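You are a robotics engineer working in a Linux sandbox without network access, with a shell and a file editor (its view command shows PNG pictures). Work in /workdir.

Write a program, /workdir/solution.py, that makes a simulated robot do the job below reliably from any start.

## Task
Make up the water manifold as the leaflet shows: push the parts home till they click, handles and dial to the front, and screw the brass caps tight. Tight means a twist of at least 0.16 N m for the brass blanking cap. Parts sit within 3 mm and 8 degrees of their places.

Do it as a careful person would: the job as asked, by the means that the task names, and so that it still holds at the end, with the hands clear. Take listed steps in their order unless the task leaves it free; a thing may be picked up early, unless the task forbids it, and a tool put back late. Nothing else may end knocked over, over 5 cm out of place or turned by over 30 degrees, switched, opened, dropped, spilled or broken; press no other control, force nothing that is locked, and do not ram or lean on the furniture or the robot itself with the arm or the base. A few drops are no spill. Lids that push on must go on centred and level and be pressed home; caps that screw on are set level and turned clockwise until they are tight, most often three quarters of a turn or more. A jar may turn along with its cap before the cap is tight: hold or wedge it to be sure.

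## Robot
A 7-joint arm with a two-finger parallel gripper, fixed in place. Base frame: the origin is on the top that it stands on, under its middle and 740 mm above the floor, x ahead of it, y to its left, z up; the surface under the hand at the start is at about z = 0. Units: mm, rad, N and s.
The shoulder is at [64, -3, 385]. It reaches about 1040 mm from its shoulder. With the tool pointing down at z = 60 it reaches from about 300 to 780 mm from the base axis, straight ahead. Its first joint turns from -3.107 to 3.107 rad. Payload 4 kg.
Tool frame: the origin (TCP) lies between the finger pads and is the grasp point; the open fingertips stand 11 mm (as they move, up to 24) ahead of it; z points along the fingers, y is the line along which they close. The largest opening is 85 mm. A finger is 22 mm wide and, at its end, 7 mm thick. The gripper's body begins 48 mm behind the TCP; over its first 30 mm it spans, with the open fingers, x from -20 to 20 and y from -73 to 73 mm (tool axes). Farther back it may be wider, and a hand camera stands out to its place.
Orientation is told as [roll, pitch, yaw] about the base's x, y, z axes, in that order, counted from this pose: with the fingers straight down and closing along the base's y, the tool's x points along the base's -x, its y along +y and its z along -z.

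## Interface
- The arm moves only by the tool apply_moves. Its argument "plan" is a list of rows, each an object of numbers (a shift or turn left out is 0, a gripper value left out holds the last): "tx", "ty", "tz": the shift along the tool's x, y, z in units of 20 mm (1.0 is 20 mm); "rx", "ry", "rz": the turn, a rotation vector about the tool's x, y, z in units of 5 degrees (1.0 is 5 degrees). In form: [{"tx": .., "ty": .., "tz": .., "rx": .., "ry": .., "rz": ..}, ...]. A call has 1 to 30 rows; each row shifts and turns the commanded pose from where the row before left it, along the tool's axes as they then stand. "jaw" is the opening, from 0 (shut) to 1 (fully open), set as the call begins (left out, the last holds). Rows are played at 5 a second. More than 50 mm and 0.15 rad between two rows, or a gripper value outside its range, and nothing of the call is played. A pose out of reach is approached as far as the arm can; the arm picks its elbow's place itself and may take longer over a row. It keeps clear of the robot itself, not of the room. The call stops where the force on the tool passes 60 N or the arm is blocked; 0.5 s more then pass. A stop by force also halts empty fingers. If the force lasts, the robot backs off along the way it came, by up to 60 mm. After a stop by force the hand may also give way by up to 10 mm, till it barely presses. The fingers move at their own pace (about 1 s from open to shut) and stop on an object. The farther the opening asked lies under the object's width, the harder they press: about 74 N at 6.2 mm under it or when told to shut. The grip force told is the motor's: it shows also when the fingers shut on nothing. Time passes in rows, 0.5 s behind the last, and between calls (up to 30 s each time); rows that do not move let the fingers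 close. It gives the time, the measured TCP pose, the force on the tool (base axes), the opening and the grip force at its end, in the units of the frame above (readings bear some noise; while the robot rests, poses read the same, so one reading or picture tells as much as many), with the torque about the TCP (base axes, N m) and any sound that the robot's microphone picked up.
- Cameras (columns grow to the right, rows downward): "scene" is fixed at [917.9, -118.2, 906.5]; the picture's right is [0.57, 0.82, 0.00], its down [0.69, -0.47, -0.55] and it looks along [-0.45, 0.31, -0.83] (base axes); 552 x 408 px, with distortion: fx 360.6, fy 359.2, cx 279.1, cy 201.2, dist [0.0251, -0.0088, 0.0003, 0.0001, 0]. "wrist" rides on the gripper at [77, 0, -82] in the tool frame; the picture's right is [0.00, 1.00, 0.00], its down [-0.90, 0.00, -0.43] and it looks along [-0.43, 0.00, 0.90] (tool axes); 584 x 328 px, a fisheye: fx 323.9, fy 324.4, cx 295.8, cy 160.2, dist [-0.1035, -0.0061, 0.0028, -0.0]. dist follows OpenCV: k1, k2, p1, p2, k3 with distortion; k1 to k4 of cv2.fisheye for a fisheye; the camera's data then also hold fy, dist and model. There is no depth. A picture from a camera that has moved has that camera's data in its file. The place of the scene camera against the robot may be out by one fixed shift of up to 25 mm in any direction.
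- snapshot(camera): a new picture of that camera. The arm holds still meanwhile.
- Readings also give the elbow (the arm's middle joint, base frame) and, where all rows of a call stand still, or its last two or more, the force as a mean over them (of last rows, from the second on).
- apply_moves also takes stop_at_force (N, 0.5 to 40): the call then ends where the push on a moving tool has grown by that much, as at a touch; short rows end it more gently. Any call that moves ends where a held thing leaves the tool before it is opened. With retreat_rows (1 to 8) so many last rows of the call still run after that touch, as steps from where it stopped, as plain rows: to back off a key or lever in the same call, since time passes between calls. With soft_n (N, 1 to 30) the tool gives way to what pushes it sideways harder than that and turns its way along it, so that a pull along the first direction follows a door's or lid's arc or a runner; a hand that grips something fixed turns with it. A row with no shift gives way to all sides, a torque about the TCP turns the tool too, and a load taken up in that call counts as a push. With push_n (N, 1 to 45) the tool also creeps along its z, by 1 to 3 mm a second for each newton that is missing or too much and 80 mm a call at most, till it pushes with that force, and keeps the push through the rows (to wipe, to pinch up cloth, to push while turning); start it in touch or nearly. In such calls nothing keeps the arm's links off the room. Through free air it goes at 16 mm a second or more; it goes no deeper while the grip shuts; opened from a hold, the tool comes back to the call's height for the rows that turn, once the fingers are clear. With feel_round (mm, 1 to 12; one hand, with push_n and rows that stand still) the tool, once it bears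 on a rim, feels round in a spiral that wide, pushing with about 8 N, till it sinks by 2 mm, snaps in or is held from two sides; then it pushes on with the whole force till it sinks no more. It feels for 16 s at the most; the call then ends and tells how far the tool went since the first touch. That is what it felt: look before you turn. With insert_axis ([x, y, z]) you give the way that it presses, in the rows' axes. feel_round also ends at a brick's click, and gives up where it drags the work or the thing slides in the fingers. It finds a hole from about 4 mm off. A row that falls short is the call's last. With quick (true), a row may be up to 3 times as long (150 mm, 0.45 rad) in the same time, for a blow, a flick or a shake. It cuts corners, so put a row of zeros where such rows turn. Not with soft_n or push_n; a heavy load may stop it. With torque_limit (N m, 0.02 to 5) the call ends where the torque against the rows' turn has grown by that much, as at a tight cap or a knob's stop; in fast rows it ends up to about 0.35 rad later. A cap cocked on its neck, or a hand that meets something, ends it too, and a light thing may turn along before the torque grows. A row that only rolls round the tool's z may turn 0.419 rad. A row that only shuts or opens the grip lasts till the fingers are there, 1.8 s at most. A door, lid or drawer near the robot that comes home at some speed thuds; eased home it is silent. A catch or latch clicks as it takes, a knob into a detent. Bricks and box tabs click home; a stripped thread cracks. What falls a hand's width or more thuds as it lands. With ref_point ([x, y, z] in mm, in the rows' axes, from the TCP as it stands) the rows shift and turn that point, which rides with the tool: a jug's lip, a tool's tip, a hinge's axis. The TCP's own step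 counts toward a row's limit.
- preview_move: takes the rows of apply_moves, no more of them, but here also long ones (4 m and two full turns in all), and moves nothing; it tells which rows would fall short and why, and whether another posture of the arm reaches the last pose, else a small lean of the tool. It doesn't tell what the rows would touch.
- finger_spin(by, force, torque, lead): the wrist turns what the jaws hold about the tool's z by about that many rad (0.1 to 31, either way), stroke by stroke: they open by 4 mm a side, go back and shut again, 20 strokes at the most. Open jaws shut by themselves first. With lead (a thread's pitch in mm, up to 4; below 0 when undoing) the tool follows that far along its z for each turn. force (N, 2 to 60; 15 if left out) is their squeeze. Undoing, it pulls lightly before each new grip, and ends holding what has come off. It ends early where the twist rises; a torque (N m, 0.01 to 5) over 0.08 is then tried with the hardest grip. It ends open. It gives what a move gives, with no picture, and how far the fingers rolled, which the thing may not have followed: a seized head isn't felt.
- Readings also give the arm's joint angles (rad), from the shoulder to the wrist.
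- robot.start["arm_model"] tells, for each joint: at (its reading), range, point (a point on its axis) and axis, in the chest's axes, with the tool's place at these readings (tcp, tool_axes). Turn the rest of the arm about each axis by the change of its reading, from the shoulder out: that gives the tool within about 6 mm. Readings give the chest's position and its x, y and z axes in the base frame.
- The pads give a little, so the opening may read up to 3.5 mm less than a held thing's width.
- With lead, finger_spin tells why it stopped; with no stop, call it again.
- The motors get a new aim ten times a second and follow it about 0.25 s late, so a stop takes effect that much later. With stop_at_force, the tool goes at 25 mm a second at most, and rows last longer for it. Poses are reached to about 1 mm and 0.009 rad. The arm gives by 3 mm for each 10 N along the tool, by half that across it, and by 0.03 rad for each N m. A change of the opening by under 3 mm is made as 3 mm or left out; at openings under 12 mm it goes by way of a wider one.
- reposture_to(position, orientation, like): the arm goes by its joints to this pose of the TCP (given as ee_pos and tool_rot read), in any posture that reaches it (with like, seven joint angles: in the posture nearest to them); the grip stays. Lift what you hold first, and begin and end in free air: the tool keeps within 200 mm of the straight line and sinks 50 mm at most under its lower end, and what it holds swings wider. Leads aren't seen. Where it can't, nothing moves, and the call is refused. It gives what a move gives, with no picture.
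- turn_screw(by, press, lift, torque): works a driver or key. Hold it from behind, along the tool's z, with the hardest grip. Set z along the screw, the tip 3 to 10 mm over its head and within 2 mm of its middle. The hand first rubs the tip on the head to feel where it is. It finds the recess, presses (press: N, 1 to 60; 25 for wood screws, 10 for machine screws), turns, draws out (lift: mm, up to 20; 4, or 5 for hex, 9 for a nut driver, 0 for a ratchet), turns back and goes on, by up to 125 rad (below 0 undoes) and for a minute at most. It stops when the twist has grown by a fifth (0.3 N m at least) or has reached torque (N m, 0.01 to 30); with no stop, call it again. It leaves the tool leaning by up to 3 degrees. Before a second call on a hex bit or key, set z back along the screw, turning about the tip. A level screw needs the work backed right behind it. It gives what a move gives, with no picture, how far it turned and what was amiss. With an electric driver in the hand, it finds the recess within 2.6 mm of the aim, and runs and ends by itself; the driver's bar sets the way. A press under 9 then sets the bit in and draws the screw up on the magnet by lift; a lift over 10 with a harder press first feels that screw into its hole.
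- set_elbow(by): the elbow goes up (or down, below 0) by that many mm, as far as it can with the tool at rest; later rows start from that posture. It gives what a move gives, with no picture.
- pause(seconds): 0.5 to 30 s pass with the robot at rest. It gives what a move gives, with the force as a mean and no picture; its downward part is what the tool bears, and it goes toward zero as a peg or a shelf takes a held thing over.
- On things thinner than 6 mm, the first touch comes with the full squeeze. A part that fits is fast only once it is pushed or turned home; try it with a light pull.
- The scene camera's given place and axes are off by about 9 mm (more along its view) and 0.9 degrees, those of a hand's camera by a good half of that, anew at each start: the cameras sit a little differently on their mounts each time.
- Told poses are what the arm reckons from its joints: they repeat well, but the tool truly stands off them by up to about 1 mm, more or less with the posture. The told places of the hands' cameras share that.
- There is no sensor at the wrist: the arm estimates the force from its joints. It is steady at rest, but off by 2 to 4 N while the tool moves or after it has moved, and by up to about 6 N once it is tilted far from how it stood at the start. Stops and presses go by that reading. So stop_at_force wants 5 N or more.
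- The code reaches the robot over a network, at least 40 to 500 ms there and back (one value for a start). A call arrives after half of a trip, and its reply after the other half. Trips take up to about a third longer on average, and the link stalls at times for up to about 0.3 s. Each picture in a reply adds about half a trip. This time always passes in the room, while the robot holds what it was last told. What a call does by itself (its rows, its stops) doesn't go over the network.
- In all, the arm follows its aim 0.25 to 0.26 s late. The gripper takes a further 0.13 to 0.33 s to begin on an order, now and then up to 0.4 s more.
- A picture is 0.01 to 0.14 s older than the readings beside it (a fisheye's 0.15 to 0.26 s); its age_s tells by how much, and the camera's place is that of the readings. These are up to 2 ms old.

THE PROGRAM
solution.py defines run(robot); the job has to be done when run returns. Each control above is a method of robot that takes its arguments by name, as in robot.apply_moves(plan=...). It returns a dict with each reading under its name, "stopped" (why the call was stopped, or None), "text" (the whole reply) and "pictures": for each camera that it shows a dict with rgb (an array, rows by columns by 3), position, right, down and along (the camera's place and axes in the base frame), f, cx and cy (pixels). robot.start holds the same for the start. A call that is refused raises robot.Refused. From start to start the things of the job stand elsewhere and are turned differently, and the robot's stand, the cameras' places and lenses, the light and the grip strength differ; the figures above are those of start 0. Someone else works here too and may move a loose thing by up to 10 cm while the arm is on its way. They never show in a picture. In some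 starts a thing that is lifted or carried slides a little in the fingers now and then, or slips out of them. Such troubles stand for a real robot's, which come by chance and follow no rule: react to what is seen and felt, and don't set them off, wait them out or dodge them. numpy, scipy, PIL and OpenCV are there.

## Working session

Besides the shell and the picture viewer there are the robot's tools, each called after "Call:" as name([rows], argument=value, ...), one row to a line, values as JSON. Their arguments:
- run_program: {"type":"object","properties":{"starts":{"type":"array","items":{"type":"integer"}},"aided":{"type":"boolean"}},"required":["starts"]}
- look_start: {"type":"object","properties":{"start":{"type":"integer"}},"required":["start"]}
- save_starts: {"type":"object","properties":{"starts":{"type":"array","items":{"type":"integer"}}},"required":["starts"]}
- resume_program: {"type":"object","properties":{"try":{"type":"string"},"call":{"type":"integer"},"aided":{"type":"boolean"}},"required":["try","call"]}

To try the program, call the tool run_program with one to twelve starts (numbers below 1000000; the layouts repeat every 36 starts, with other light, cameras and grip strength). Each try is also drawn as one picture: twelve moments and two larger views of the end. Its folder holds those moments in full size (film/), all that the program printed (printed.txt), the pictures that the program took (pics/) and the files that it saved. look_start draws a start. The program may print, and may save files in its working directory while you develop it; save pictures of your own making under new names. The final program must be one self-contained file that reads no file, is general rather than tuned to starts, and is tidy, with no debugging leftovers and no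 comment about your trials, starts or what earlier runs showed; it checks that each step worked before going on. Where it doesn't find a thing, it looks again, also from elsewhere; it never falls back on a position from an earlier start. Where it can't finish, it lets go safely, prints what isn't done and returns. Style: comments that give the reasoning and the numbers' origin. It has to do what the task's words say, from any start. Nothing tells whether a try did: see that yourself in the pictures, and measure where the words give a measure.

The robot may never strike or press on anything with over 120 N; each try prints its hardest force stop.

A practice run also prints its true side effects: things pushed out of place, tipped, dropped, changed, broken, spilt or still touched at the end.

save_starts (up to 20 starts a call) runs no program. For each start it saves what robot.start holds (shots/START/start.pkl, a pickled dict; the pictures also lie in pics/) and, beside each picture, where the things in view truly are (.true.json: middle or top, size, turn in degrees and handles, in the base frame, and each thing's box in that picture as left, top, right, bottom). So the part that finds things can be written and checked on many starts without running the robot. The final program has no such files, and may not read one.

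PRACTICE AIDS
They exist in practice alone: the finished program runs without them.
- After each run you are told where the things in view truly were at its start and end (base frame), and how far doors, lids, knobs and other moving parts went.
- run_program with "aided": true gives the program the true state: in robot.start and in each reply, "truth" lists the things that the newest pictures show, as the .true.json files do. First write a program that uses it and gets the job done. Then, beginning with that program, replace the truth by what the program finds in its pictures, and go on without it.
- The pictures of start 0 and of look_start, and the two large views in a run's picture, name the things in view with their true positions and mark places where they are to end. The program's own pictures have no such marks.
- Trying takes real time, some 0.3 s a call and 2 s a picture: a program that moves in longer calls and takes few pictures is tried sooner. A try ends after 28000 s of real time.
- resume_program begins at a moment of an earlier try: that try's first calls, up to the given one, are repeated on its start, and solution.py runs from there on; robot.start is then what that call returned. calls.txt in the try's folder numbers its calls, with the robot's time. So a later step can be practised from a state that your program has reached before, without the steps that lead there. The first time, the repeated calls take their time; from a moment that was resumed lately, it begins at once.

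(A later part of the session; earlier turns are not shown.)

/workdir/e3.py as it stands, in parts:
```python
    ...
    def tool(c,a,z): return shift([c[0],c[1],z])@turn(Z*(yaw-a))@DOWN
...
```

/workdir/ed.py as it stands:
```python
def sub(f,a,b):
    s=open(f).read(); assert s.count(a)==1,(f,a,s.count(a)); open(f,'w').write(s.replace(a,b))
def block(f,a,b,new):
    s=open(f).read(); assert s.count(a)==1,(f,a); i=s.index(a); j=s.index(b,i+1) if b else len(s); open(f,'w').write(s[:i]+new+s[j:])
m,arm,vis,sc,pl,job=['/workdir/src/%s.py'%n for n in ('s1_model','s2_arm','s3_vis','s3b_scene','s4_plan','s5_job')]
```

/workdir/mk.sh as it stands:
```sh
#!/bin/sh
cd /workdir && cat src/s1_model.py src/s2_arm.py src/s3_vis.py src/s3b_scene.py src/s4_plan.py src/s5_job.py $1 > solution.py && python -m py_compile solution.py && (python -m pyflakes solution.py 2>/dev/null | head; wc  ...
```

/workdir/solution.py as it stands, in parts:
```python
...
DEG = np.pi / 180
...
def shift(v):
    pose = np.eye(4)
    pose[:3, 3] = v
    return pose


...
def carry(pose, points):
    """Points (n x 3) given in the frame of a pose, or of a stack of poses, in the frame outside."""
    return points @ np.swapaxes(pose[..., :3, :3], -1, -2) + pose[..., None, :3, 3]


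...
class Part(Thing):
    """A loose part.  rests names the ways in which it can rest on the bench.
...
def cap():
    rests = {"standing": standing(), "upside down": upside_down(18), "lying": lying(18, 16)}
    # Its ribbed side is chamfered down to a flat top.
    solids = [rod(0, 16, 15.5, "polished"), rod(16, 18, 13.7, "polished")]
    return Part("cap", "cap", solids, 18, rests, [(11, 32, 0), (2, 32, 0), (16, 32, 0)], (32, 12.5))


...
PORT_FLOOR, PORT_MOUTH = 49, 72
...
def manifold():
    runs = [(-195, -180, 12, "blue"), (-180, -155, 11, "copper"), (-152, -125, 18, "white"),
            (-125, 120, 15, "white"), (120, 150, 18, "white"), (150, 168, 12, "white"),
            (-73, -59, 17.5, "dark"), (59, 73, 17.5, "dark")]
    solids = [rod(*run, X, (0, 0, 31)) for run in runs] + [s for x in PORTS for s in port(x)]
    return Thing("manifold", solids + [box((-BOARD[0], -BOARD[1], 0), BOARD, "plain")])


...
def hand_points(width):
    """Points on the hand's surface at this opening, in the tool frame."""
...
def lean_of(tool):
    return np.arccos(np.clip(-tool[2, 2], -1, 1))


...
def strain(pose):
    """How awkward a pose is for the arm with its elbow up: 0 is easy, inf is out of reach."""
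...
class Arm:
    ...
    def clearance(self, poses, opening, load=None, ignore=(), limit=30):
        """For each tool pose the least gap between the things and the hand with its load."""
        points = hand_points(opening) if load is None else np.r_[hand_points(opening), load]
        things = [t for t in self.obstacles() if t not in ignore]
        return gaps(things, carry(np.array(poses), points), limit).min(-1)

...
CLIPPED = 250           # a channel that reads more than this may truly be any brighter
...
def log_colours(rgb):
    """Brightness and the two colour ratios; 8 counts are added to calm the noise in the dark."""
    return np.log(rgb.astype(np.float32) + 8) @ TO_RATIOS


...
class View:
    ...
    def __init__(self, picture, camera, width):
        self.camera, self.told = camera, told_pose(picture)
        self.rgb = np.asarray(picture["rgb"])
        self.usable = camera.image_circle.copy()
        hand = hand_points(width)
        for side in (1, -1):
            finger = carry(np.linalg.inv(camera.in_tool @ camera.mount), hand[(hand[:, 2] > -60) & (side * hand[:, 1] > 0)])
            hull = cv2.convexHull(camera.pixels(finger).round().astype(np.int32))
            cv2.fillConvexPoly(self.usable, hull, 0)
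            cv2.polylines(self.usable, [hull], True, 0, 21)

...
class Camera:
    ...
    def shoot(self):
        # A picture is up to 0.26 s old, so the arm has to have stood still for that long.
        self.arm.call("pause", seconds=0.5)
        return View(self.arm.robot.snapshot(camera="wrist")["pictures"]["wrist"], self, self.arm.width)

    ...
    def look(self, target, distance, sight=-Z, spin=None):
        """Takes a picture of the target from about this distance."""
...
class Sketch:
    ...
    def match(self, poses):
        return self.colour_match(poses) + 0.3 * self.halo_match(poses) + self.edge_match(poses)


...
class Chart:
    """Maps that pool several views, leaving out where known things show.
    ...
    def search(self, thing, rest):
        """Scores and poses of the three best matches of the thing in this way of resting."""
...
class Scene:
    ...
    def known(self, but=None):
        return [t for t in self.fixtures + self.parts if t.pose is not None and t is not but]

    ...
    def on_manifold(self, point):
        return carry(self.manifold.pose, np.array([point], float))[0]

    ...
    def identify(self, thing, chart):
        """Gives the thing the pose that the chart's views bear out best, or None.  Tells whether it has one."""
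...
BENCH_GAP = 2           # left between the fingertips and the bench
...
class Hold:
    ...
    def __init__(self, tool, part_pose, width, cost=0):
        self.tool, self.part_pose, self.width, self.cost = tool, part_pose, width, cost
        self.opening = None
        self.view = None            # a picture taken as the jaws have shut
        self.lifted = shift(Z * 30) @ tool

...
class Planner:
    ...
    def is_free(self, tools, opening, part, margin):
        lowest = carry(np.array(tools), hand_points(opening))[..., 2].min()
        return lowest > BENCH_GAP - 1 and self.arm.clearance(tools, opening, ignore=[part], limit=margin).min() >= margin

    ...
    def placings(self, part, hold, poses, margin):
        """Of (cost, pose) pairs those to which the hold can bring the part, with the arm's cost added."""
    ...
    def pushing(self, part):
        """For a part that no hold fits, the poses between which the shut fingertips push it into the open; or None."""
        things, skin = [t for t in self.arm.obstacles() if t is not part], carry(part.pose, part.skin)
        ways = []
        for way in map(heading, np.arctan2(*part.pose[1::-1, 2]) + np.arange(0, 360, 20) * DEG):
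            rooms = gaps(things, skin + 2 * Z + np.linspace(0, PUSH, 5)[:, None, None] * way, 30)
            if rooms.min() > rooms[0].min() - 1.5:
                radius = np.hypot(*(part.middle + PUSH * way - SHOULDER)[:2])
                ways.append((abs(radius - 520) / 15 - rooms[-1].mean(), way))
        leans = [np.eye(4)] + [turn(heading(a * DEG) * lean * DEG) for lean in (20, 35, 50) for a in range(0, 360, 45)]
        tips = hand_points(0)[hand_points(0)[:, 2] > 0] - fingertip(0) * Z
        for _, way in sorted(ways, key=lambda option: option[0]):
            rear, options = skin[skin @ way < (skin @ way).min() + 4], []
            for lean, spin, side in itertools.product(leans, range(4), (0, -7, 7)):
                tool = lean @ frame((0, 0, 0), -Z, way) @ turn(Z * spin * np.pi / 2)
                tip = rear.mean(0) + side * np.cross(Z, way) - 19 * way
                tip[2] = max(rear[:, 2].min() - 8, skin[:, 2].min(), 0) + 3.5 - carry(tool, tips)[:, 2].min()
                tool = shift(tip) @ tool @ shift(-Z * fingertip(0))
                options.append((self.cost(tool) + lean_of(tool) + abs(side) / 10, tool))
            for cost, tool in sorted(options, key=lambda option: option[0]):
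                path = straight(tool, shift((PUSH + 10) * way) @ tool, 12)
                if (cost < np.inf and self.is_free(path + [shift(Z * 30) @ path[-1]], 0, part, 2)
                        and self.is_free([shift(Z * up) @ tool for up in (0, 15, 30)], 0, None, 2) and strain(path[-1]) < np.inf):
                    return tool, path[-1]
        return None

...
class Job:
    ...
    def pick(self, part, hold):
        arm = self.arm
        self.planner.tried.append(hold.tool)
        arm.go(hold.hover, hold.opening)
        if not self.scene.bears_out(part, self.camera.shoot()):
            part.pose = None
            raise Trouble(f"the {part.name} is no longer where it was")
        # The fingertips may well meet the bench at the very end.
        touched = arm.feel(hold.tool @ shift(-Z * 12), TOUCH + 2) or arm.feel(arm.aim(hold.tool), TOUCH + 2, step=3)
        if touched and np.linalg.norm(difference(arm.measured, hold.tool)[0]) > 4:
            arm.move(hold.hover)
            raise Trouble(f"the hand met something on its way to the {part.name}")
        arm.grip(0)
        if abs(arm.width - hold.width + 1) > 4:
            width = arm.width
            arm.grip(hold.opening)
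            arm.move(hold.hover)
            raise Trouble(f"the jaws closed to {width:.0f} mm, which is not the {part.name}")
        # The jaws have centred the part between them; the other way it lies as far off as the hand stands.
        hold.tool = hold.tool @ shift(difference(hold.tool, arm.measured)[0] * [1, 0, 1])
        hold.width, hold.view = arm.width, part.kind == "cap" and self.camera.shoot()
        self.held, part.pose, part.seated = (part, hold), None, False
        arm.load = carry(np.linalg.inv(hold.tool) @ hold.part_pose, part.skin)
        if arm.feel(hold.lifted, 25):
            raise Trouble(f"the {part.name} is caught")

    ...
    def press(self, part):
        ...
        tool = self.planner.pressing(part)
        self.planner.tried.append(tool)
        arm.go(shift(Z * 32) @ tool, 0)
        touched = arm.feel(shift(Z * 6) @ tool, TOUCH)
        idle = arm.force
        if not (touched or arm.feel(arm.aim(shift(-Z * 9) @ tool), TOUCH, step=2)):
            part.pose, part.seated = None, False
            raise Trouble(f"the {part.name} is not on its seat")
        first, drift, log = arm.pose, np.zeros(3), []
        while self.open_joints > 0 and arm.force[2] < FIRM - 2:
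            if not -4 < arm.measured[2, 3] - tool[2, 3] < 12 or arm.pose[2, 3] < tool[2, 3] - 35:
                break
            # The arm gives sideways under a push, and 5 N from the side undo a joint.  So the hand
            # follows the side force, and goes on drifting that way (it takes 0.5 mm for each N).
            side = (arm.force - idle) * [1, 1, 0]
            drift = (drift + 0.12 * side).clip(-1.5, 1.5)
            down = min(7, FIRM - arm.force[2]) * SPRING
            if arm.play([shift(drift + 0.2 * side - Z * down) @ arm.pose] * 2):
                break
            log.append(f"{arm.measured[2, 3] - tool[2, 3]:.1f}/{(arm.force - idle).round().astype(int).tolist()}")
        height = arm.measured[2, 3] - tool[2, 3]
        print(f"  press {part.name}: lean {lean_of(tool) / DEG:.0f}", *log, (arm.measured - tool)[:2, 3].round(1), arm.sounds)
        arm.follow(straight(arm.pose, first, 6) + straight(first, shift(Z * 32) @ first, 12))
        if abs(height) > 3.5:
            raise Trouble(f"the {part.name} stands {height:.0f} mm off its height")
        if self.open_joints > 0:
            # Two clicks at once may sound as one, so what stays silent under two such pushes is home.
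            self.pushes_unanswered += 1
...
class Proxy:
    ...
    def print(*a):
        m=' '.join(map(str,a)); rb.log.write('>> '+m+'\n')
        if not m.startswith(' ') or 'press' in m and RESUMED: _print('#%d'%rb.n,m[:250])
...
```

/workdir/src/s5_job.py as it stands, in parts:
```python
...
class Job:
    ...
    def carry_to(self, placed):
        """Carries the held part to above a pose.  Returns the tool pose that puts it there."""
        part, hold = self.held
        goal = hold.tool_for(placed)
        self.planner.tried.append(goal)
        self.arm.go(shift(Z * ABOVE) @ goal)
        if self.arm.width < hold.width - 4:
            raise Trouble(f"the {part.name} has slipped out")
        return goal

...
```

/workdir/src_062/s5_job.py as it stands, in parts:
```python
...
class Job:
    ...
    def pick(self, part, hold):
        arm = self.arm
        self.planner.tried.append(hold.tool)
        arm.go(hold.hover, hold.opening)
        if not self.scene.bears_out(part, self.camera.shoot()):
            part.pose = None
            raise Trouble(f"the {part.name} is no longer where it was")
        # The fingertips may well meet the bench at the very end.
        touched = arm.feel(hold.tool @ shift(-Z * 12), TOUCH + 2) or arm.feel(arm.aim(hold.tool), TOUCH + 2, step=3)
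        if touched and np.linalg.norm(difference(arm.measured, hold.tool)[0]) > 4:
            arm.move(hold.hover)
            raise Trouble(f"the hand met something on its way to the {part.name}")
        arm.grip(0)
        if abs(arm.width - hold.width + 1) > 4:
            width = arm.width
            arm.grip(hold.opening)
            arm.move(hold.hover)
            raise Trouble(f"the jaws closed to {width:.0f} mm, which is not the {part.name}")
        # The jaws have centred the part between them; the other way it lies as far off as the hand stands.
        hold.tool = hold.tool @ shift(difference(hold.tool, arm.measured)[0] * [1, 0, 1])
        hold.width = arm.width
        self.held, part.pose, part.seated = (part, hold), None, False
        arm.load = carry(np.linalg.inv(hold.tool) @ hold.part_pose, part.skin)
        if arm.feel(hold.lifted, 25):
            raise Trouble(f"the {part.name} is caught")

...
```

```bash
cd /workdir; cp -r src src_063; grep -n "print(" src/s[1-5]*.py | cut -c1-170; awk 'length>120{print FILENAME":"FNR": "length}' src/s[1-5]*.py | wc -l; awk 'length>120{print FILENAME":"FNR": "$0}' src/s[1-5]*.py
```

```text
src/s2_arm.py:266:            print("rows instead of a swing", self.angles.round(2).tolist(), posture.round(2).tolist())
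src/s3b_scene.py:264:            print("  sides", part.name, part.middle.round(1), part.pose[:3, 2].round(2), part.pose[:3, 0].round(2))
src/s3b_scene.py:272:        print("  sides", part.name, [(float(round(r, 2)), (q - poses[0])[:3, 3].round(1).tolist(), float(q[2, 2].round(2))) for r, q in results], par
src/s3b_scene.py:290:                    print(f"  cap end {upright} {end} facing {facing:.2f} rough {rough:.3f}")
src/s3b_scene.py:307:            print(f"  cap at {(cap.pose - cap.seat)[:3, 3].round(1)} colour {colour:.2f} edge {edge:.2f}")
src/s3b_scene.py:328:            print(f"  front {part.name}: {angle / DEG:.1f} colour {colour:.2f} edge {edge:.2f}")
src/s5_job.py:52:                print("trouble:", trouble)
src/s5_job.py:107:            print("push", part.name, plan[0][:3, 3].round(), plan[1][:3, 3].round())
src/s5_job.py:176:                print("  touched at", (self.arm.measured - goal)[:3, 3].round(1), self.arm.force)
src/s5_job.py:185:            print("  feel_round", arm.reading["stopped"], (arm.measured - goal)[:3, 3].round(1))
src/s5_job.py:223:                print("trouble:", trouble)
src/s5_job.py:267:            print("  width", arm.width)
src/s5_job.py:302:        print(f"  press {part.name}: lean {lean_of(tool) / DEG:.0f}", *log, (arm.measured - tool)[:2, 3].round(1), arm.sounds)
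src/s5_job.py:327:            print(f"   {cap.turned:.1f} off {(arm.measured - start)[:3, 3].round(1)} F {arm.force} w {arm.width} c {(start - hold.tool)[:2, 3].round(1)}
src/s5_job.py:350:                print(f"  finger_spin {arm.reading['fingers rolled']} {arm.reading['stopped']} {arm.sounds}")
src/s5_job.py:409:        print("not done:", ", ".join(part.name for part in job.parts if not (part in job.done and part.seated)))
src/s5_job.py:411:        print("the manifold is made up")
16
src/s1_model.py:302:     return Part("valve", colour + " valve", solids, 68, rests, [(40.5, 41, 6.5), (18, 27, 0), (5, 27, 0), (62, 28, 0)], (24, 9.5))
src/s3_vis.py:96:             finger = carry(np.linalg.inv(camera.in_tool @ camera.mount), hand[(hand[:, 2] > -60) & (side * hand[:, 1] > 0)])
src/s3_vis.py:128:         """A mask of the pixels on which the thing does not show.  Board and rack do not count: parts may lie on them."""
src/s3_vis.py:163:         return points[..., :2] * (angle * np.polyval(self.bend, angle ** 2) / off_axis)[..., None] * self.focus + self.centre
src/s3_vis.py:172:         logs = np.concatenate([log_colours(view.rgb[(view.usable > 0) & (view.rgb.max(-1) < CLIPPED)]) for view in views])
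src/s3_vis.py:305:         scores = np.concatenate([weights @ [s.match(poses[i:i + 64]) for s in sketches] for i in range(0, len(poses), 64)])
src/s3b_scene.py:47:         found = [(score, 0.15 * (rest is rests[0]), pose) for rest in rests for score, pose in chart.search(thing, rest)]
src/s3b_scene.py:84:                 close.append(self.camera.look(self.on_manifold(PORT_MOUTH * Z), 240, (upright @ self.camera.in_tool)[:3, 2], spin))
src/s3b_scene.py:127:             if self.identify(self.leaflet, Chart(views, self.known(), self.manifold.pose, ((-600, -100), (600, 600)), 12)):
src/s3b_scene.py:272:         print("  sides", part.name, [(float(round(r, 2)), (q - poses[0])[:3, 3].round(1).tolist(), float(q[2, 2].round(2))) for r, q in results], part.middle.round(1))
src/s4_plan.py:131:         return lowest > BENCH_GAP - 1 and self.arm.clearance(tools, opening, ignore=[part], limit=margin).min() >= margin
src/s4_plan.py:219:             return [rest for tool, rest in tools if abs(tool[2, 1]) < abs(hold.tool[2, 1]) + 0.2 and lean_of(tool) < 61 * DEG]
src/s4_plan.py:227:             options += [(cost, hold, placed) for cost, placed in itertools.islice(self.placings(part, hold, poses, 8), 3)]
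src/s4_plan.py:256:                         and self.is_free([shift(Z * up) @ tool for up in (0, 15, 30)], 0, None, 2) and strain(path[-1]) < np.inf):
src/s5_job.py:302:         print(f"  press {part.name}: lean {lean_of(tool) / DEG:.0f}", *log, (arm.measured - tool)[:2, 3].round(1), arm.sounds)
src/s5_job.py:327:             print(f"   {cap.turned:.1f} off {(arm.measured - start)[:3, 3].round(1)} F {arm.force} w {arm.width} c {(start - hold.tool)[:2, 3].round(1)} {arm.sounds}")
```

```bash
cd /workdir; python - <<'E'
from ed import *
import re
def drop(f,start):
    L=open(f).read().split('\n'); k=[i for i,l in enumerate(L) if l.strip().startswith(start)]; assert k,(f,start)
    open(f,'w').write('\n'.join(l for i,l in enumerate(L) if i not in k))
drop(arm,'print("rows instead')
for s in ('print("  sides"','print(f"  cap end','print(f"  cap at','print(f"  front'): drop(sc,s)
for s in ('print("push"','print("  touched','print("  feel_round','print("  width','print(f"  press','print(f"   {cap.turned','print(f"  finger_spin','log.append('): drop(job,s)
sub(job,"first, drift, log = arm.pose, np.zeros(3), []","first, drift = arm.pose, np.zeros(3)")
sub(m,'''    return Part("valve", colour + " valve", solids, 68, rests, [(40.5, 41, 6.5), (18, 27, 0), (5, 27, 0), (62, 28, 0)], (24, 9.5))''',
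'''    pinches = [(40.5, 41, 6.5), (18, 27, 0), (5, 27, 0), (62, 28, 0)]
    return Part("valve", colour + " valve", solids, 68, rests, pinches, (24, 9.5))''')
sub(vis,'''        hand = hand_points(width)
        for side in (1, -1):
            finger = carry(np.linalg.inv(camera.in_tool @ camera.mount), hand[(hand[:, 2] > -60) & (side * hand[:, 1] > 0)])
''','''        hand, from_tool = hand_points(width), np.linalg.inv(camera.in_tool @ camera.mount)
        for side in (1, -1):
            finger = carry(from_tool, hand[(hand[:, 2] > -60) & (side * hand[:, 1] > 0)])
''')
sub(vis,'''"""A mask of the pixels on which the thing does not show.  Board and rack do not count: parts may lie on them."""''',
'''"""A mask of the pixels that the thing leaves free.  Board and rack do not count: parts may lie on them."""''')
sub(vis,'''        return points[..., :2] * (angle * np.polyval(self.bend, angle ** 2) / off_axis)[..., None] * self.focus + self.centre
''','''        scale = angle * np.polyval(self.bend, angle ** 2) / off_axis
        return points[..., :2] * scale[..., None] * self.focus + self.centre
''')
sub(vis,'''        logs = np.concatenate([log_colours(view.rgb[(view.usable > 0) & (view.rgb.max(-1) < CLIPPED)]) for view in views])
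''','''        logs = log_colours(np.concatenate([v.rgb[(v.usable > 0) & (v.rgb.max(-1) < CLIPPED)] for v in views]))
''')
sub(vis,'''        scores = np.concatenate([weights @ [s.match(poses[i:i + 64]) for s in sketches] for i in range(0, len(poses), 64)])
''','''        batches = [poses[i:i + 64] for i in range(0, len(poses), 64)]
        scores = np.concatenate([weights @ [s.match(batch) for s in sketches] for batch in batches])
''')
sub(sc,'''        found = [(score, 0.15 * (rest is rests[0]), pose) for rest in rests for score, pose in chart.search(thing, rest)]
''','''        found = [(score, 0.15 * (rest is rests[0]), pose)
                 for rest in rests for score, pose in chart.search(thing, rest)]
''')
sub(sc,'''                close.append(self.camera.look(self.on_manifold(PORT_MOUTH * Z), 240, (upright @ self.camera.in_tool)[:3, 2], spin))
''','''                sight = (upright @ self.camera.in_tool)[:3, 2]
                close.append(self.camera.look(self.on_manifold(PORT_MOUTH * Z), 240, sight, spin))
''')
sub(sc,'''            if self.identify(self.leaflet, Chart(views, self.known(), self.manifold.pose, ((-600, -100), (600, 600)), 12)):
''','''            chart = Chart(views, self.known(), self.manifold.pose, ((-600, -100), (600, 600)), 12)
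            if self.identify(self.leaflet, chart):
''')
sub(pl,'''        return lowest > BENCH_GAP - 1 and self.arm.clearance(tools, opening, ignore=[part], limit=margin).min() >= margin
''','''        return (lowest > BENCH_GAP - 1
                and self.arm.clearance(tools, opening, ignore=[part], limit=margin).min() >= margin)
''')
sub(pl,'''            return [rest for tool, rest in tools if abs(tool[2, 1]) < abs(hold.tool[2, 1]) + 0.2 and lean_of(tool) < 61 * DEG]
''','''            return [rest for tool, rest in tools
                    if abs(tool[2, 1]) < abs(hold.tool[2, 1]) + 0.2 and lean_of(tool) < 61 * DEG]
''')
sub(pl,'''            options += [(cost, hold, placed) for cost, placed in itertools.islice(self.placings(part, hold, poses, 8), 3)]
''','''            best = itertools.islice(self.placings(part, hold, poses, 8), 3)
            options += [(cost, hold, placed) for cost, placed in best]
''')
sub(pl,'''                if (cost < np.inf and self.is_free(path + [shift(Z * 30) @ path[-1]], 0, part, 2)
                        and self.is_free([shift(Z * up) @ tool for up in (0, 15, 30)], 0, None, 2) and strain(path[-1]) < np.inf):
''','''                if (cost + strain(path[-1]) < np.inf and self.is_free(path + [shift(Z * 30) @ path[-1]], 0, part, 2)
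                        and self.is_free([shift(Z * up) @ tool for up in (0, 15, 30)], 0, None, 2)):
''')
sub(job,'''        hold.width, hold.view = arm.width, part.kind == "cap" and self.camera.shoot()
''','''        hold.width = arm.width
        if part.kind == "cap":
            hold.view = self.camera.shoot()
''')
sub(pl,"# a picture taken as the jaws have shut","# of a cap, a picture taken as the jaws have shut")
E
./mk.sh; awk 'length>120' solution.py | wc -l; python -m pyflakes solution.py; python -m pycodestyle --max-line-length=120 solution.py 2>&1 | head; grep -n -i "\brun\b [0-9]\|start [0-9]\|trial\|earlier run\|debug\|layout" solution.py; sed -n '/^class Job/,/^    def make_room/p' solution.py | head -90
```

```text
2224 solution.py
0
python3.13: No module named pycodestyle
class Job:
    def __init__(self, robot):
        self.parts = kit()
        self.scene = Scene(robot, self.parts)
        self.arm, self.camera = self.scene.arm, self.scene.camera
        self.planner = Planner(self.arm)
        self.held = None            # the part in the hand, and the hold with which it was taken
        self.done = []
        self.clicks_due = 0         # how many clicks the present step has to make
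        self.pushes_unanswered = 0  # how often it has given the firmest push and heard no click

    def run(self):
        self.persist(self.scene.survey)
        for part in self.parts:
            part.seat = self.scene.manifold.pose @ shift([part.place[0], 0, part.place[1]]) @ turn(-Z * np.pi / 2)
        for part in self.parts:
            self.arm.sounds, self.planner.tried = "", []
            self.clicks_due, self.pushes_unanswered = int(part.kind != "cap"), 0
            self.persist(self.mount, part)
            self.done.append(part)

    def persist(self, step, *arguments):
        """Tries a step until it works.  Every try begins with an empty hand and a new look."""
        tries_left = TRIES
        while True:
            try:
                return step(*arguments)
            except Trouble as trouble:
                print("trouble:", trouble)
                self.recover()
                # A long search that has failed is not worth repeating as often.
                tries_left -= 3 if isinstance(trouble, Lost) else 1
                if tries_left <= 0:
                    raise

    def mount(self, part):
        if part.kind == "cap" and (part.seated or "pop" in self.arm.sounds or not part.base.seated):
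            self.restore_valve(part)
        for _ in range(6):
            if not part.seated:
                self.bring(part)
        if not part.seated:
            raise Trouble(f"the {part.name} is still not within the hand's reach")
        if part.kind == "cap":
            self.screw(part)
        else:
            self.secure(part)

    # ------------------------------------------------------------------------ carrying

    def bring(self, part):
        """Sets the part loosely on its seat or, if it lies awkwardly for that, gets it to a better spot."""
        self.scene.inspect(part)
        # The hand keeps ample room round it, and less only where it has to.
        if not (any(self.put_on_seat(part, margin) or self.put_aside(part, margin) for margin in (7, 2.5))
                or self.make_room(part) or self.push_out(part) or self.put_aside(part, 1)):
            raise Trouble(f"the hand finds no hold on the {part.name}")

    def put_on_seat(self, part, margin):
        start = self.arm.pose, self.arm.angles
        plan = not self.scene.leans(part) and self.planner.fitting(part, part.pose, part.seat, start, margin)
        if plan:
            self.pick(part, plan[0])
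            if part.kind == "cap":
                self.set_cap(plan[1])
            else:
                self.insert(plan[1])
            part.seated, part.turned = True, 0
            self.release(plan[1].copy())
        return bool(plan)
    def make_room(self, part):
python3.13: No module named pyflakes
```

```bash
cd /workdir; cat > lint.py <<'E'
import ast,builtins,symtable,re,collections
src=open('solution.py').read(); top=symtable.symtable(src,'s','exec')
defined={s.get_name() for s in top.get_symbols() if s.is_assigned() or s.is_imported()}|set(dir(builtins))
def walk(t):
    for s in t.get_symbols():
        if s.is_global() and s.is_referenced() and s.get_name() not in defined: print('undefined',t.get_name(),s.get_name())
        if t.get_type()=='function' or str(t.get_type()).endswith('function'):
            free=set()
            def f(c):
                for x in c.get_symbols():
                    if x.is_free(): free.add(x.get_name())
                for d in c.get_children(): f(d)
            for c in t.get_children(): f(c)
            if s.is_local() and not s.is_referenced() and s.get_name() not in free and s.get_name() not in('_','self','.0'): print('unused',t.get_name(),s.get_name())
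    for c in t.get_children(): walk(c)
walk(top)
words=collections.Counter(re.findall(r'\w+',src))
for n in ast.walk(ast.parse(src)):
    if isinstance(n,(ast.FunctionDef,ast.ClassDef)) and words[n.name]<2: print('never used',n.name)
    if isinstance(n,ast.Attribute) and isinstance(n.ctx,ast.Store) and words[n.attr]<2: print('attr never read',n.attr)
for s in top.get_symbols():
    if words[s.get_name()]<2: print('global never used',s.get_name())
E
python lint.py; ./mk.sh src/d_wrap.py
```

```text
unused outline ring
unused distance points
unused __init__ rolls
unused clearance ignore
unused genexpr grow
unused refine across
unused refine turns
unused refine batch
unused __init__ corners
unused cover thing
unused evidence grid
unused search cells
unused known but
unused proposals chart
unused looks_at_seat part
unused leaning_tools z
unused holds loose
unused fitting seat
unused resting far
unused resting spot
unused rests hold
unused recover part
global never used Exception
2266 solution.py
```

```bash
cd /workdir; python - <<'E'
from ed import *
sub(job,'''            part, hold = self.held
            try:''','''            hold = self.held[1]
            try:''')
E
./mk.sh src/d_wrap.py
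```

```text
2266 solution.py
```

Call:
run_program(starts=[224,225,226,227,228,229,230,231,232,233])

```text
start 224: the program ran to its end; ended at 2089 s after 822 calls; force stops 0; side effects: none; picture: runs/064_start224/film.png
truly, at the start (base frame, mm): long copper pipe middle [267.0, 154.0, 54.0], turned -45.0 degrees; short copper pipe middle [369.0, 52.0, 39.0], turned -45.0 degrees; long copper pipe middle [301.0, 120.0, 54.0], turned -45.0 degrees; short copper pipe middle [335.0, 86.0, 39.0], turned -45.0 degrees; blue service valve middle [485.0, -312.0, 14.0], turned 11.0 degrees; red service valve middle [590.0, -370.0, 14.0], turned 48.0 degrees; green service valve middle [614.0, -289.0, 14.0], turned -118.0 degrees; brass blanking cap middle [611.0, -174.0, 9.0], turned -41.0 degrees; brass blanking cap middle [755.0, -276.0, 9.0], turned 141.0 degrees; brass blanking cap middle [803.0, -313.0, 9.0], turned 92.0 degrees; straight coupler middle [196.0, -181.0, 13.0], turned -80.0 degrees; test gauge middle [280.0, 32.0, 12.0], turned 155.0 degrees
truly, at the end (base frame, mm): long copper pipe middle [378.0, -76.0, 97.0], turned -99.0 degrees; short copper pipe middle [518.0, -216.0, 82.0], turned -82.0 degrees; long copper pipe middle [471.0, -170.0, 97.0], turned -96.0 degrees; short copper pipe middle [424.0, -123.0, 82.0], turned -67.0 degrees; blue service valve middle [373.0, -81.0, 153.0], turned -47.0 degrees; red service valve middle [420.0, -128.0, 123.0], turned -45.0 degrees; green service valve middle [466.0, -174.0, 153.0], turned -48.0 degrees; brass blanking cap middle [424.0, -123.0, 154.0], turned 121.0 degrees; brass blanking cap middle [378.0, -76.0, 184.0], turned -19.0 degrees; brass blanking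 cap middle [471.0, -170.0, 184.0], turned -95.0 degrees; straight coupler middle [518.0, -216.0, 117.0], turned -115.0 degrees; test gauge middle [518.0, -216.0, 167.0], turned -46.0 degrees; manifold leaflet middle [684.0, 31.0, 133.0], turned -26.0 degrees
#722 trouble: the hand met something on its way to the gauge
#739 trouble: stopped in row 6: the held thing left the tool; the commanded pose is now the measured one
#822 DONE t=2089 cpu=314 pics=78

start 225: the program ran to its end; ended at 1816 s after 727 calls; force stops 0; side effects: none; picture: runs/064_start225/film.png
truly, at the start (base frame, mm): long copper pipe middle [298.0, 20.0, 54.0], turned -90.0 degrees; short copper pipe middle [298.0, -124.0, 39.0], turned -90.0 degrees; long copper pipe middle [298.0, -28.0, 54.0], turned -90.0 degrees; short copper pipe middle [298.0, -76.0, 39.0], turned -90.0 degrees; blue service valve middle [211.0, -531.0, 14.0], turned 148.0 degrees; red service valve middle [173.0, -753.0, 14.0], turned -23.0 degrees; green service valve middle [34.0, -552.0, 14.0], turned 71.0 degrees; brass blanking cap middle [352.0, -571.0, 9.0], turned -124.0 degrees; brass blanking cap middle [257.0, -640.0, 9.0], turned -65.0 degrees; brass blanking cap middle [354.0, -746.0, 9.0], turned -29.0 degrees; straight coupler middle [432.0, -53.0, 13.0], turned -174.0 degrees; test gauge middle [349.0, -229.0, 12.0], turned -175.0 degrees; manifold leaflet middle [528.0, -355.0, 133.0], turned -97.0 degrees
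truly, at the end (base frame, mm): long copper pipe middle [213.0, -221.0, 97.0], turned -145.0 degrees; short copper pipe middle [213.0, -419.0, 82.0], turned -142.0 degrees; long copper pipe middle [213.0, -353.0, 97.0], turned -157.0 degrees; short copper pipe middle [213.0, -287.0, 82.0], turned -118.0 degrees; blue service valve middle [206.0, -221.0, 153.0], turned -88.0 degrees; red service valve middle [206.0, -287.0, 123.0], turned -91.0 degrees; green service valve middle [206.0, -353.0, 153.0], turned -92.0 degrees; brass blanking cap middle [213.0, -287.0, 154.0], turned 60.0 degrees; brass blanking cap middle [213.0, -221.0, 184.0], turned 133.0 degrees; brass blanking cap middle [213.0, -353.0, 184.0], turned 140.0 degrees; straight coupler middle [213.0, -419.0, 117.0], turned -133.0 degrees; test gauge middle [213.0, -419.0, 167.0], turned -91.0 degrees; manifold leaflet middle [528.0, -355.0, 133.0], turned -97.0 degrees
#727 DONE t=1816 cpu=277 pics=64

start 226: the program ran to its end; ended at 1379 s after 549 calls; force stops 0; side effects: none; picture: runs/064_start226/film.png
truly, at the start (base frame, mm): long copper pipe middle [649.0, 228.0, 54.0], turned -135.0 degrees; short copper pipe middle [547.0, 126.0, 39.0], turned -135.0 degrees; long copper pipe middle [615.0, 194.0, 54.0], turned -135.0 degrees; short copper pipe middle [581.0, 160.0, 39.0], turned -135.0 degrees; blue service valve middle [219.0, -350.0, 14.0], turned -103.0 degrees; green service valve middle [410.0, -20.0, 14.0], turned -132.0 degrees; brass blanking cap middle [209.0, -133.0, 9.0], turned -180.0 degrees; brass blanking cap middle [299.0, -208.0, 9.0], turned -126.0 degrees; brass blanking cap middle [6.0, -245.0, 9.0], turned 145.0 degrees; straight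 coupler middle [534.0, 36.0, 13.0], turned -95.0 degrees; test gauge middle [745.0, 84.0, 12.0], turned 108.0 degrees; manifold leaflet middle [529.0, -227.0, 133.0], turned -128.0 degrees
truly, at the end (base frame, mm): long copper pipe middle [325.0, 24.0, 97.0], turned 49.0 degrees; short copper pipe middle [372.0, 71.0, 82.0], turned -136.0 degrees; long copper pipe middle [419.0, 117.0, 97.0], turned -132.0 degrees; short copper pipe middle [279.0, -23.0, 82.0], turned 131.0 degrees; blue service valve middle [414.0, 122.0, 153.0], turned -135.0 degrees; red service valve middle [367.0, 75.0, 123.0], turned -135.0 degrees; green service valve middle [431.0, -19.0, 20.0], turned -151.0 degrees; brass blanking cap middle [209.0, -133.0, 9.0], turned -180.0 degrees; brass blanking cap middle [299.0, -208.0, 9.0], turned -126.0 degrees; brass blanking cap middle [6.0, -245.0, 9.0], turned 145.0 degrees; straight coupler middle [534.0, 36.0, 13.0], turned -95.0 degrees; test gauge middle [745.0, 84.0, 12.0], turned 108.0 degrees; manifold leaflet middle [529.0, -227.0, 133.0], turned -128.0 degrees
#105 trouble: the held thing left the tool; the commanded pose is now the measured one
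#179 trouble: the hand finds no hold on the long pipe
#211 trouble: the hand met something on its way to the long pipe
#423 trouble: the jaws closed to 32 mm, which is not the green valve
#444 trouble: the jaws closed to 32 mm, which is not the green valve
#459 trouble: the jaws closed to 33 mm, which is not the green valve
#478 trouble: the jaws closed to 32 mm, which is not the green valve
#499 trouble: the jaws closed to 32 mm, which is not the green valve
#514 trouble: the jaws closed to 32 mm, which is not the green valve
#534 trouble: the jaws closed to 32 mm, which is not the green valve
#548 trouble: the jaws closed to 33 mm, which is not the green valve
#549 not done: green valve, coupler, cap, cap, cap, gauge

start 227: the program ran to its end; ended at 1893 s after 820 calls; force stops 0; side effects: none; picture: runs/064_start227/film.png
truly, at the start (base frame, mm): short copper pipe middle [224.0, 298.0, 39.0], turned 0.0 degrees; short copper pipe middle [176.0, 298.0, 39.0], turned 0.0 degrees; blue service valve middle [544.0, 47.0, 14.0], turned 101.0 degrees; red service valve middle [763.0, 113.0, 14.0], turned -41.0 degrees; green service valve middle [785.0, 337.0, 14.0], turned -27.0 degrees; brass blanking cap middle [611.0, 156.0, 9.0], turned -96.0 degrees; brass blanking cap middle [734.0, 208.0, 9.0], turned -8.0 degrees; brass blanking cap middle [814.0, 222.0, 9.0], turned -18.0 degrees; straight coupler middle [180.0, 364.0, 13.0], turned 65.0 degrees; test gauge middle [336.0, 114.0, 16.0], turned 3.0 degrees; manifold leaflet middle [461.0, 504.0, 133.0], turned 19.0 degrees
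truly, at the end (base frame, mm): long copper pipe middle [321.0, 213.0, 97.0], turned -11.0 degrees; short copper pipe middle [519.0, 213.0, 82.0], turned -30.0 degrees; long copper pipe middle [453.0, 213.0, 97.0], turned -51.0 degrees; short copper pipe middle [387.0, 213.0, 82.0], turned -17.0 degrees; blue service valve middle [321.0, 206.0, 153.0], turned 0.0 degrees; red service valve middle [387.0, 206.0, 123.0], turned 0.0 degrees; green service valve middle [453.0, 206.0, 153.0], turned 0.0 degrees; brass blanking cap middle [387.0, 213.0, 154.0], turned 123.0 degrees; brass blanking cap middle [321.0, 213.0, 184.0], turned -179.0 degrees; brass blanking cap middle [453.0, 213.0, 184.0], turned -175.0 degrees; straight coupler middle [519.0, 213.0, 117.0], turned -80.0 degrees; test gauge middle [519.0, 213.0, 167.0], turned -2.0 degrees; manifold leaflet middle [461.0, 504.0, 133.0], turned 19.0 degrees
#820 DONE t=1893 cpu=260 pics=76

start 228: the program ran to its end; ended at 2014 s after 807 calls; force stops 0; side effects: none; picture: runs/064_start228/film.png
truly, at the start (base frame, mm): long copper pipe middle [80.0, 248.0, 54.0], turned 0.0 degrees; short copper pipe middle [224.0, 248.0, 39.0], turned 0.0 degrees; long copper pipe middle [128.0, 248.0, 54.0], turned 0.0 degrees; short copper pipe middle [176.0, 248.0, 39.0], turned 0.0 degrees; blue service valve middle [562.0, 294.0, 14.0], turned -179.0 degrees; red service valve middle [538.0, 77.0, 14.0], turned -129.0 degrees; green service valve middle [660.0, 78.0, 14.0], turned -49.0 degrees; brass blanking cap middle [675.0, 209.0, 9.0], turned -90.0 degrees; brass blanking cap middle [619.0, 358.0, 9.0], turned 100.0 degrees; brass blanking cap middle [854.0, 88.0, 9.0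], turned -114.0 degrees; straight coupler middle [456.0, 245.0, 13.0], turned 118.0 degrees; test gauge middle [239.0, 26.0, 12.0], turned 155.0 degrees; manifold leaflet middle [364.0, 462.0, 133.0], turned 1.0 degrees
truly, at the end (base frame, mm): long copper pipe middle [321.0, 163.0, 97.0], turned -57.0 degrees; long copper pipe middle [453.0, 163.0, 97.0], turned -53.0 degrees; short copper pipe middle [387.0, 163.0, 82.0], turned -26.0 degrees; blue service valve middle [321.0, 156.0, 153.0], turned -1.0 degrees; red service valve middle [387.0, 156.0, 123.0], turned 3.0 degrees; green service valve middle [453.0, 156.0, 153.0], turned -3.0 degrees; brass blanking cap middle [321.0, 163.0, 184.0], turned 108.0 degrees; brass blanking cap middle [387.0, 163.0, 154.0], turned -71.0 degrees; brass blanking cap middle [453.0, 163.0, 184.0], turned 83.0 degrees; straight coupler middle [519.0, 163.0, 117.0], turned -73.0 degrees; test gauge middle [519.0, 163.0, 167.0], turned -1.0 degrees; manifold leaflet middle [364.0, 462.0, 133.0], turned 1.0 degrees
#807 DONE t=2014 cpu=274 pics=72

start 229: the program ran to its end; ended at 1803 s after 726 calls; force stops 0; side effects: none; picture: runs/064_start229/film.png
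truly, at the start (base frame, mm): long copper pipe middle [80.0, 298.0, 54.0], turned 0.0 degrees; short copper pipe middle [224.0, 298.0, 39.0], turned 0.0 degrees; long copper pipe middle [128.0, 298.0, 54.0], turned 0.0 degrees; short copper pipe middle [176.0, 298.0, 39.0], turned 0.0 degrees; blue service valve middle [444.0, 18.0, 14.0], turned -127.0 degrees; red service valve middle [848.0, 178.0, 14.0], turned 126.0 degrees; green service valve middle [593.0, -18.0, 14.0], turned 152.0 degrees; brass blanking cap middle [610.0, 161.0, 9.0], turned 58.0 degrees; brass blanking cap middle [681.0, 169.0, 9.0], turned 90.0 degrees; brass blanking cap middle [838.0, 330.0, 9.0], turned -11.0 degrees; straight coupler middle [477.0, 97.0, 13.0], turned -126.0 degrees; test gauge middle [326.0, 95.0, 12.0], turned -119.0 degrees; manifold leaflet middle [434.0, 499.0, 133.0], turned -4.0 degrees
truly, at the end (base frame, mm): long copper pipe middle [321.0, 213.0, 97.0], turned -18.0 degrees; long copper pipe middle [453.0, 213.0, 97.0], turned -56.0 degrees; short copper pipe middle [387.0, 213.0, 82.0], turned -19.0 degrees; blue service valve middle [321.0, 206.0, 153.0], turned -1.0 degrees; red service valve middle [387.0, 206.0, 123.0], turned -1.0 degrees; green service valve middle [453.0, 206.0, 153.0], turned 1.0 degrees; brass blanking cap middle [387.0, 213.0, 154.0], turned -101.0 degrees; brass blanking cap middle [321.0, 213.0, 184.0], turned -58.0 degrees; brass blanking cap middle [453.0, 213.0, 184.0], turned -168.0 degrees; straight coupler middle [519.0, 213.0, 117.0], turned -71.0 degrees; test gauge middle [519.0, 213.0, 167.0], turned -1.0 degrees; manifold leaflet middle [434.0, 499.0, 133.0], turned -4.0 degrees
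#726 DONE t=1803 cpu=248 pics=65

start 230: the program ran to its end; ended at 1902 s after 741 calls; force stops 0; side effects: none; picture: runs/064_start230/film.png
truly, at the start (base frame, mm): long copper pipe middle [197.0, 225.0, 54.0], turned -45.0 degrees; short copper pipe middle [298.0, 123.0, 39.0], turned -45.0 degrees; long copper pipe middle [230.0, 191.0, 54.0], turned -45.0 degrees; short copper pipe middle [264.0, 157.0, 39.0], turned -45.0 degrees; blue service valve middle [496.0, -337.0, 14.0], turned 75.0 degrees; red service valve middle [587.0, -387.0, 14.0], turned -93.0 degrees; green service valve middle [553.0, -90.0, 14.0], turned -98.0 degrees; brass blanking cap middle [608.0, -140.0, 9.0], turned -42.0 degrees; brass blanking cap middle [673.0, -224.0, 9.0], turned -43.0 degrees; brass blanking cap middle [817.0, -348.0, 9.0], turned 64.0 degrees; straight coupler middle [256.0, -137.0, 13.0], turned 102.0 degrees; test gauge middle [275.0, 310.0, 12.0], turned 16.0 degrees
truly, at the end (base frame, mm): long copper pipe middle [307.0, -6.0, 97.0], turned -96.0 degrees; long copper pipe middle [400.0, -99.0, 97.0], turned -111.0 degrees; short copper pipe middle [354.0, -52.0, 82.0], turned -65.0 degrees; red service valve middle [349.0, -57.0, 123.0], turned -43.0 degrees; green service valve middle [395.0, -104.0, 153.0], turned -45.0 degrees; brass blanking cap middle [354.0, -52.0, 154.0], turned 146.0 degrees; brass blanking cap middle [400.0, -99.0, 184.0], turned -73.0 degrees; straight coupler middle [447.0, -146.0, 117.0], turned -122.0 degrees; test gauge middle [447.0, -146.0, 167.0], turned -45.0 degrees; manifold leaflet middle [593.0, 176.0, 133.0], turned -35.0 degrees
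#741 DONE t=1901 cpu=230 pics=66

start 231: the program ran to its end; ended at 2197 s after 879 calls; force stops 0; side effects: none; picture: runs/064_start231/film.png
truly, at the start (base frame, mm): long copper pipe middle [130.0, 248.0, 54.0], turned 0.0 degrees; short copper pipe middle [274.0, 248.0, 39.0], turned 0.0 degrees; long copper pipe middle [178.0, 248.0, 54.0], turned 0.0 degrees; short copper pipe middle [226.0, 248.0, 39.0], turned 0.0 degrees; blue service valve middle [603.0, 87.0, 14.0], turned -118.0 degrees; red service valve middle [745.0, -36.0, 14.0], turned -119.0 degrees; green service valve middle [752.0, 404.0, 14.0], turned -150.0 degrees; brass blanking cap middle [706.0, 268.0, 9.0], turned -64.0 degrees; brass blanking cap middle [786.0, 299.0, 9.0], turned 39.0 degrees; brass blanking cap middle [768.0, 126.0, 9.0], turned -146.0 degrees; straight coupler middle [361.0, 10.0, 13.0], turned 162.0 degrees; test gauge middle [184.0, 70.0, 12.0], turned -50.0 degrees
truly, at the end (base frame, mm): long copper pipe middle [371.0, 163.0, 97.0], turned -53.0 degrees; long copper pipe middle [503.0, 163.0, 97.0], turned -54.0 degrees; short copper pipe middle [437.0, 163.0, 82.0], turned -29.0 degrees; blue service valve middle [371.0, 156.0, 153.0], turned -1.0 degrees; red service valve middle [437.0, 156.0, 123.0], turned 0.0 degrees; green service valve middle [503.0, 156.0, 153.0], turned 3.0 degrees; brass blanking cap middle [437.0, 163.0, 154.0], turned 129.0 degrees; brass blanking cap middle [503.0, 163.0, 184.0], turned -145.0 degrees; brass blanking cap middle [371.0, 163.0, 184.0], turned 43.0 degrees; straight coupler middle [569.0, 163.0, 117.0], turned 87.0 degrees; test gauge middle [569.0, 163.0, 167.0], turned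 3.0 degrees; manifold leaflet middle [456.0, 473.0, 133.0], turned -16.0 degrees
#214 trouble: the held thing left the tool; the commanded pose is now the measured one
#879 DONE t=2196 cpu=391 pics=83

start 232: the program ran to its end; ended at 2279 s after 964 calls; force stops 0; side effects: none; picture: runs/064_start232/film.png
truly, at the start (base frame, mm): long copper pipe middle [303.0, 119.0, 54.0], turned -45.0 degrees; short copper pipe middle [404.0, 17.0, 39.0], turned -45.0 degrees; long copper pipe middle [337.0, 85.0, 54.0], turned -45.0 degrees; short copper pipe middle [371.0, 51.0, 39.0], turned -45.0 degrees; blue service valve middle [454.0, -283.0, 14.0], turned 48.0 degrees; red service valve middle [601.0, -360.0, 14.0], turned 70.0 degrees; green service valve middle [670.0, -239.0, 14.0], turned 30.0 degrees; brass blanking cap middle [646.0, -307.0, 9.0], turned -58.0 degrees; brass blanking cap middle [790.0, -341.0, 9.0], turned -44.0 degrees; brass blanking cap middle [766.0, -537.0, 9.0], turned -74.0 degrees; straight coupler middle [259.0, 81.0, 13.0], turned 94.0 degrees; test gauge middle [346.0, -175.0, 12.0], turned -99.0 degrees
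truly, at the end (base frame, mm): long copper pipe middle [506.0, -205.0, 97.0], turned -103.0 degrees; long copper pipe middle [413.0, -112.0, 97.0], turned -81.0 degrees; blue service valve middle [408.0, -116.0, 153.0], turned -45.0 degrees; red service valve middle [455.0, -163.0, 123.0], turned -43.0 degrees; green service valve middle [501.0, -209.0, 153.0], turned -53.0 degrees; brass blanking cap middle [460.0, -158.0, 154.0], turned 131.0 degrees; brass blanking cap middle [413.0, -112.0, 184.0], turned 166.0 degrees; brass blanking cap middle [506.0, -205.0, 186.0], turned 18.0 degrees; straight coupler middle [553.0, -252.0, 117.0], turned -132.0 degrees; test gauge middle [346.0, -175.0, 12.0], turned -99.0 degrees; manifold leaflet middle [723.0, -67.0, 133.0], turned -44.0 degrees
#792 trouble: the green valve has come loose
#810 trouble: the tool fell short of its pose
#828 trouble: the tool fell short of its pose
#847 trouble: the tool fell short of its pose
#908 trouble: the green valve has come loose
#927 trouble: the tool fell short of its pose
#945 trouble: the tool fell short of its pose
#963 trouble: the tool fell short of its pose
#964 not done: cap, gauge

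start 233: the program ran to its end; ended at 1757 s after 745 calls; force stops 0; side effects: none; picture: runs/064_start233/film.png
truly, at the start (base frame, mm): long copper pipe middle [130.0, 248.0, 54.0], turned 0.0 degrees; short copper pipe middle [274.0, 248.0, 39.0], turned 0.0 degrees; long copper pipe middle [178.0, 248.0, 54.0], turned 0.0 degrees; short copper pipe middle [226.0, 248.0, 39.0], turned 0.0 degrees; blue service valve middle [565.0, 68.0, 14.0], turned -179.0 degrees; red service valve middle [781.0, 295.0, 14.0], turned 171.0 degrees; green service valve middle [487.0, 269.0, 14.0], turned -83.0 degrees; brass blanking cap middle [626.0, 252.0, 9.0], turned 122.0 degrees; brass blanking cap middle [773.0, 137.0, 9.0], turned -9.0 degrees; brass blanking cap middle [809.0, 219.0, 9.0], turned 118.0 degrees; straight coupler middle [68.0, 440.0, 13.0], turned 159.0 degrees; test gauge middle [159.0, 347.0, 12.0], turned 140.0 degrees
truly, at the end (base frame, mm): long copper pipe middle [371.0, 163.0, 97.0], turned -57.0 degrees; short copper pipe middle [437.0, 163.0, 82.0], turned -21.0 degrees; long copper pipe middle [503.0, 163.0, 97.0], turned -46.0 degrees; short copper pipe middle [569.0, 163.0, 82.0], turned -46.0 degrees; blue service valve middle [371.0, 156.0, 153.0], turned -1.0 degrees; red service valve middle [437.0, 156.0, 123.0], turned 1.0 degrees; green service valve middle [503.0, 156.0, 153.0], turned 2.0 degrees; brass blanking cap middle [437.0, 163.0, 154.0], turned -100.0 degrees; brass blanking cap middle [503.0, 163.0, 184.0], turned -177.0 degrees; straight coupler middle [569.0, 163.0, 117.0], turned -75.0 degrees; test gauge middle [569.0, 163.0, 167.0], turned 0.0 degrees; manifold leaflet middle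 [569.0, 472.0, 133.0], turned 3.0 degrees
#745 DONE t=1756 cpu=211 pics=66
```

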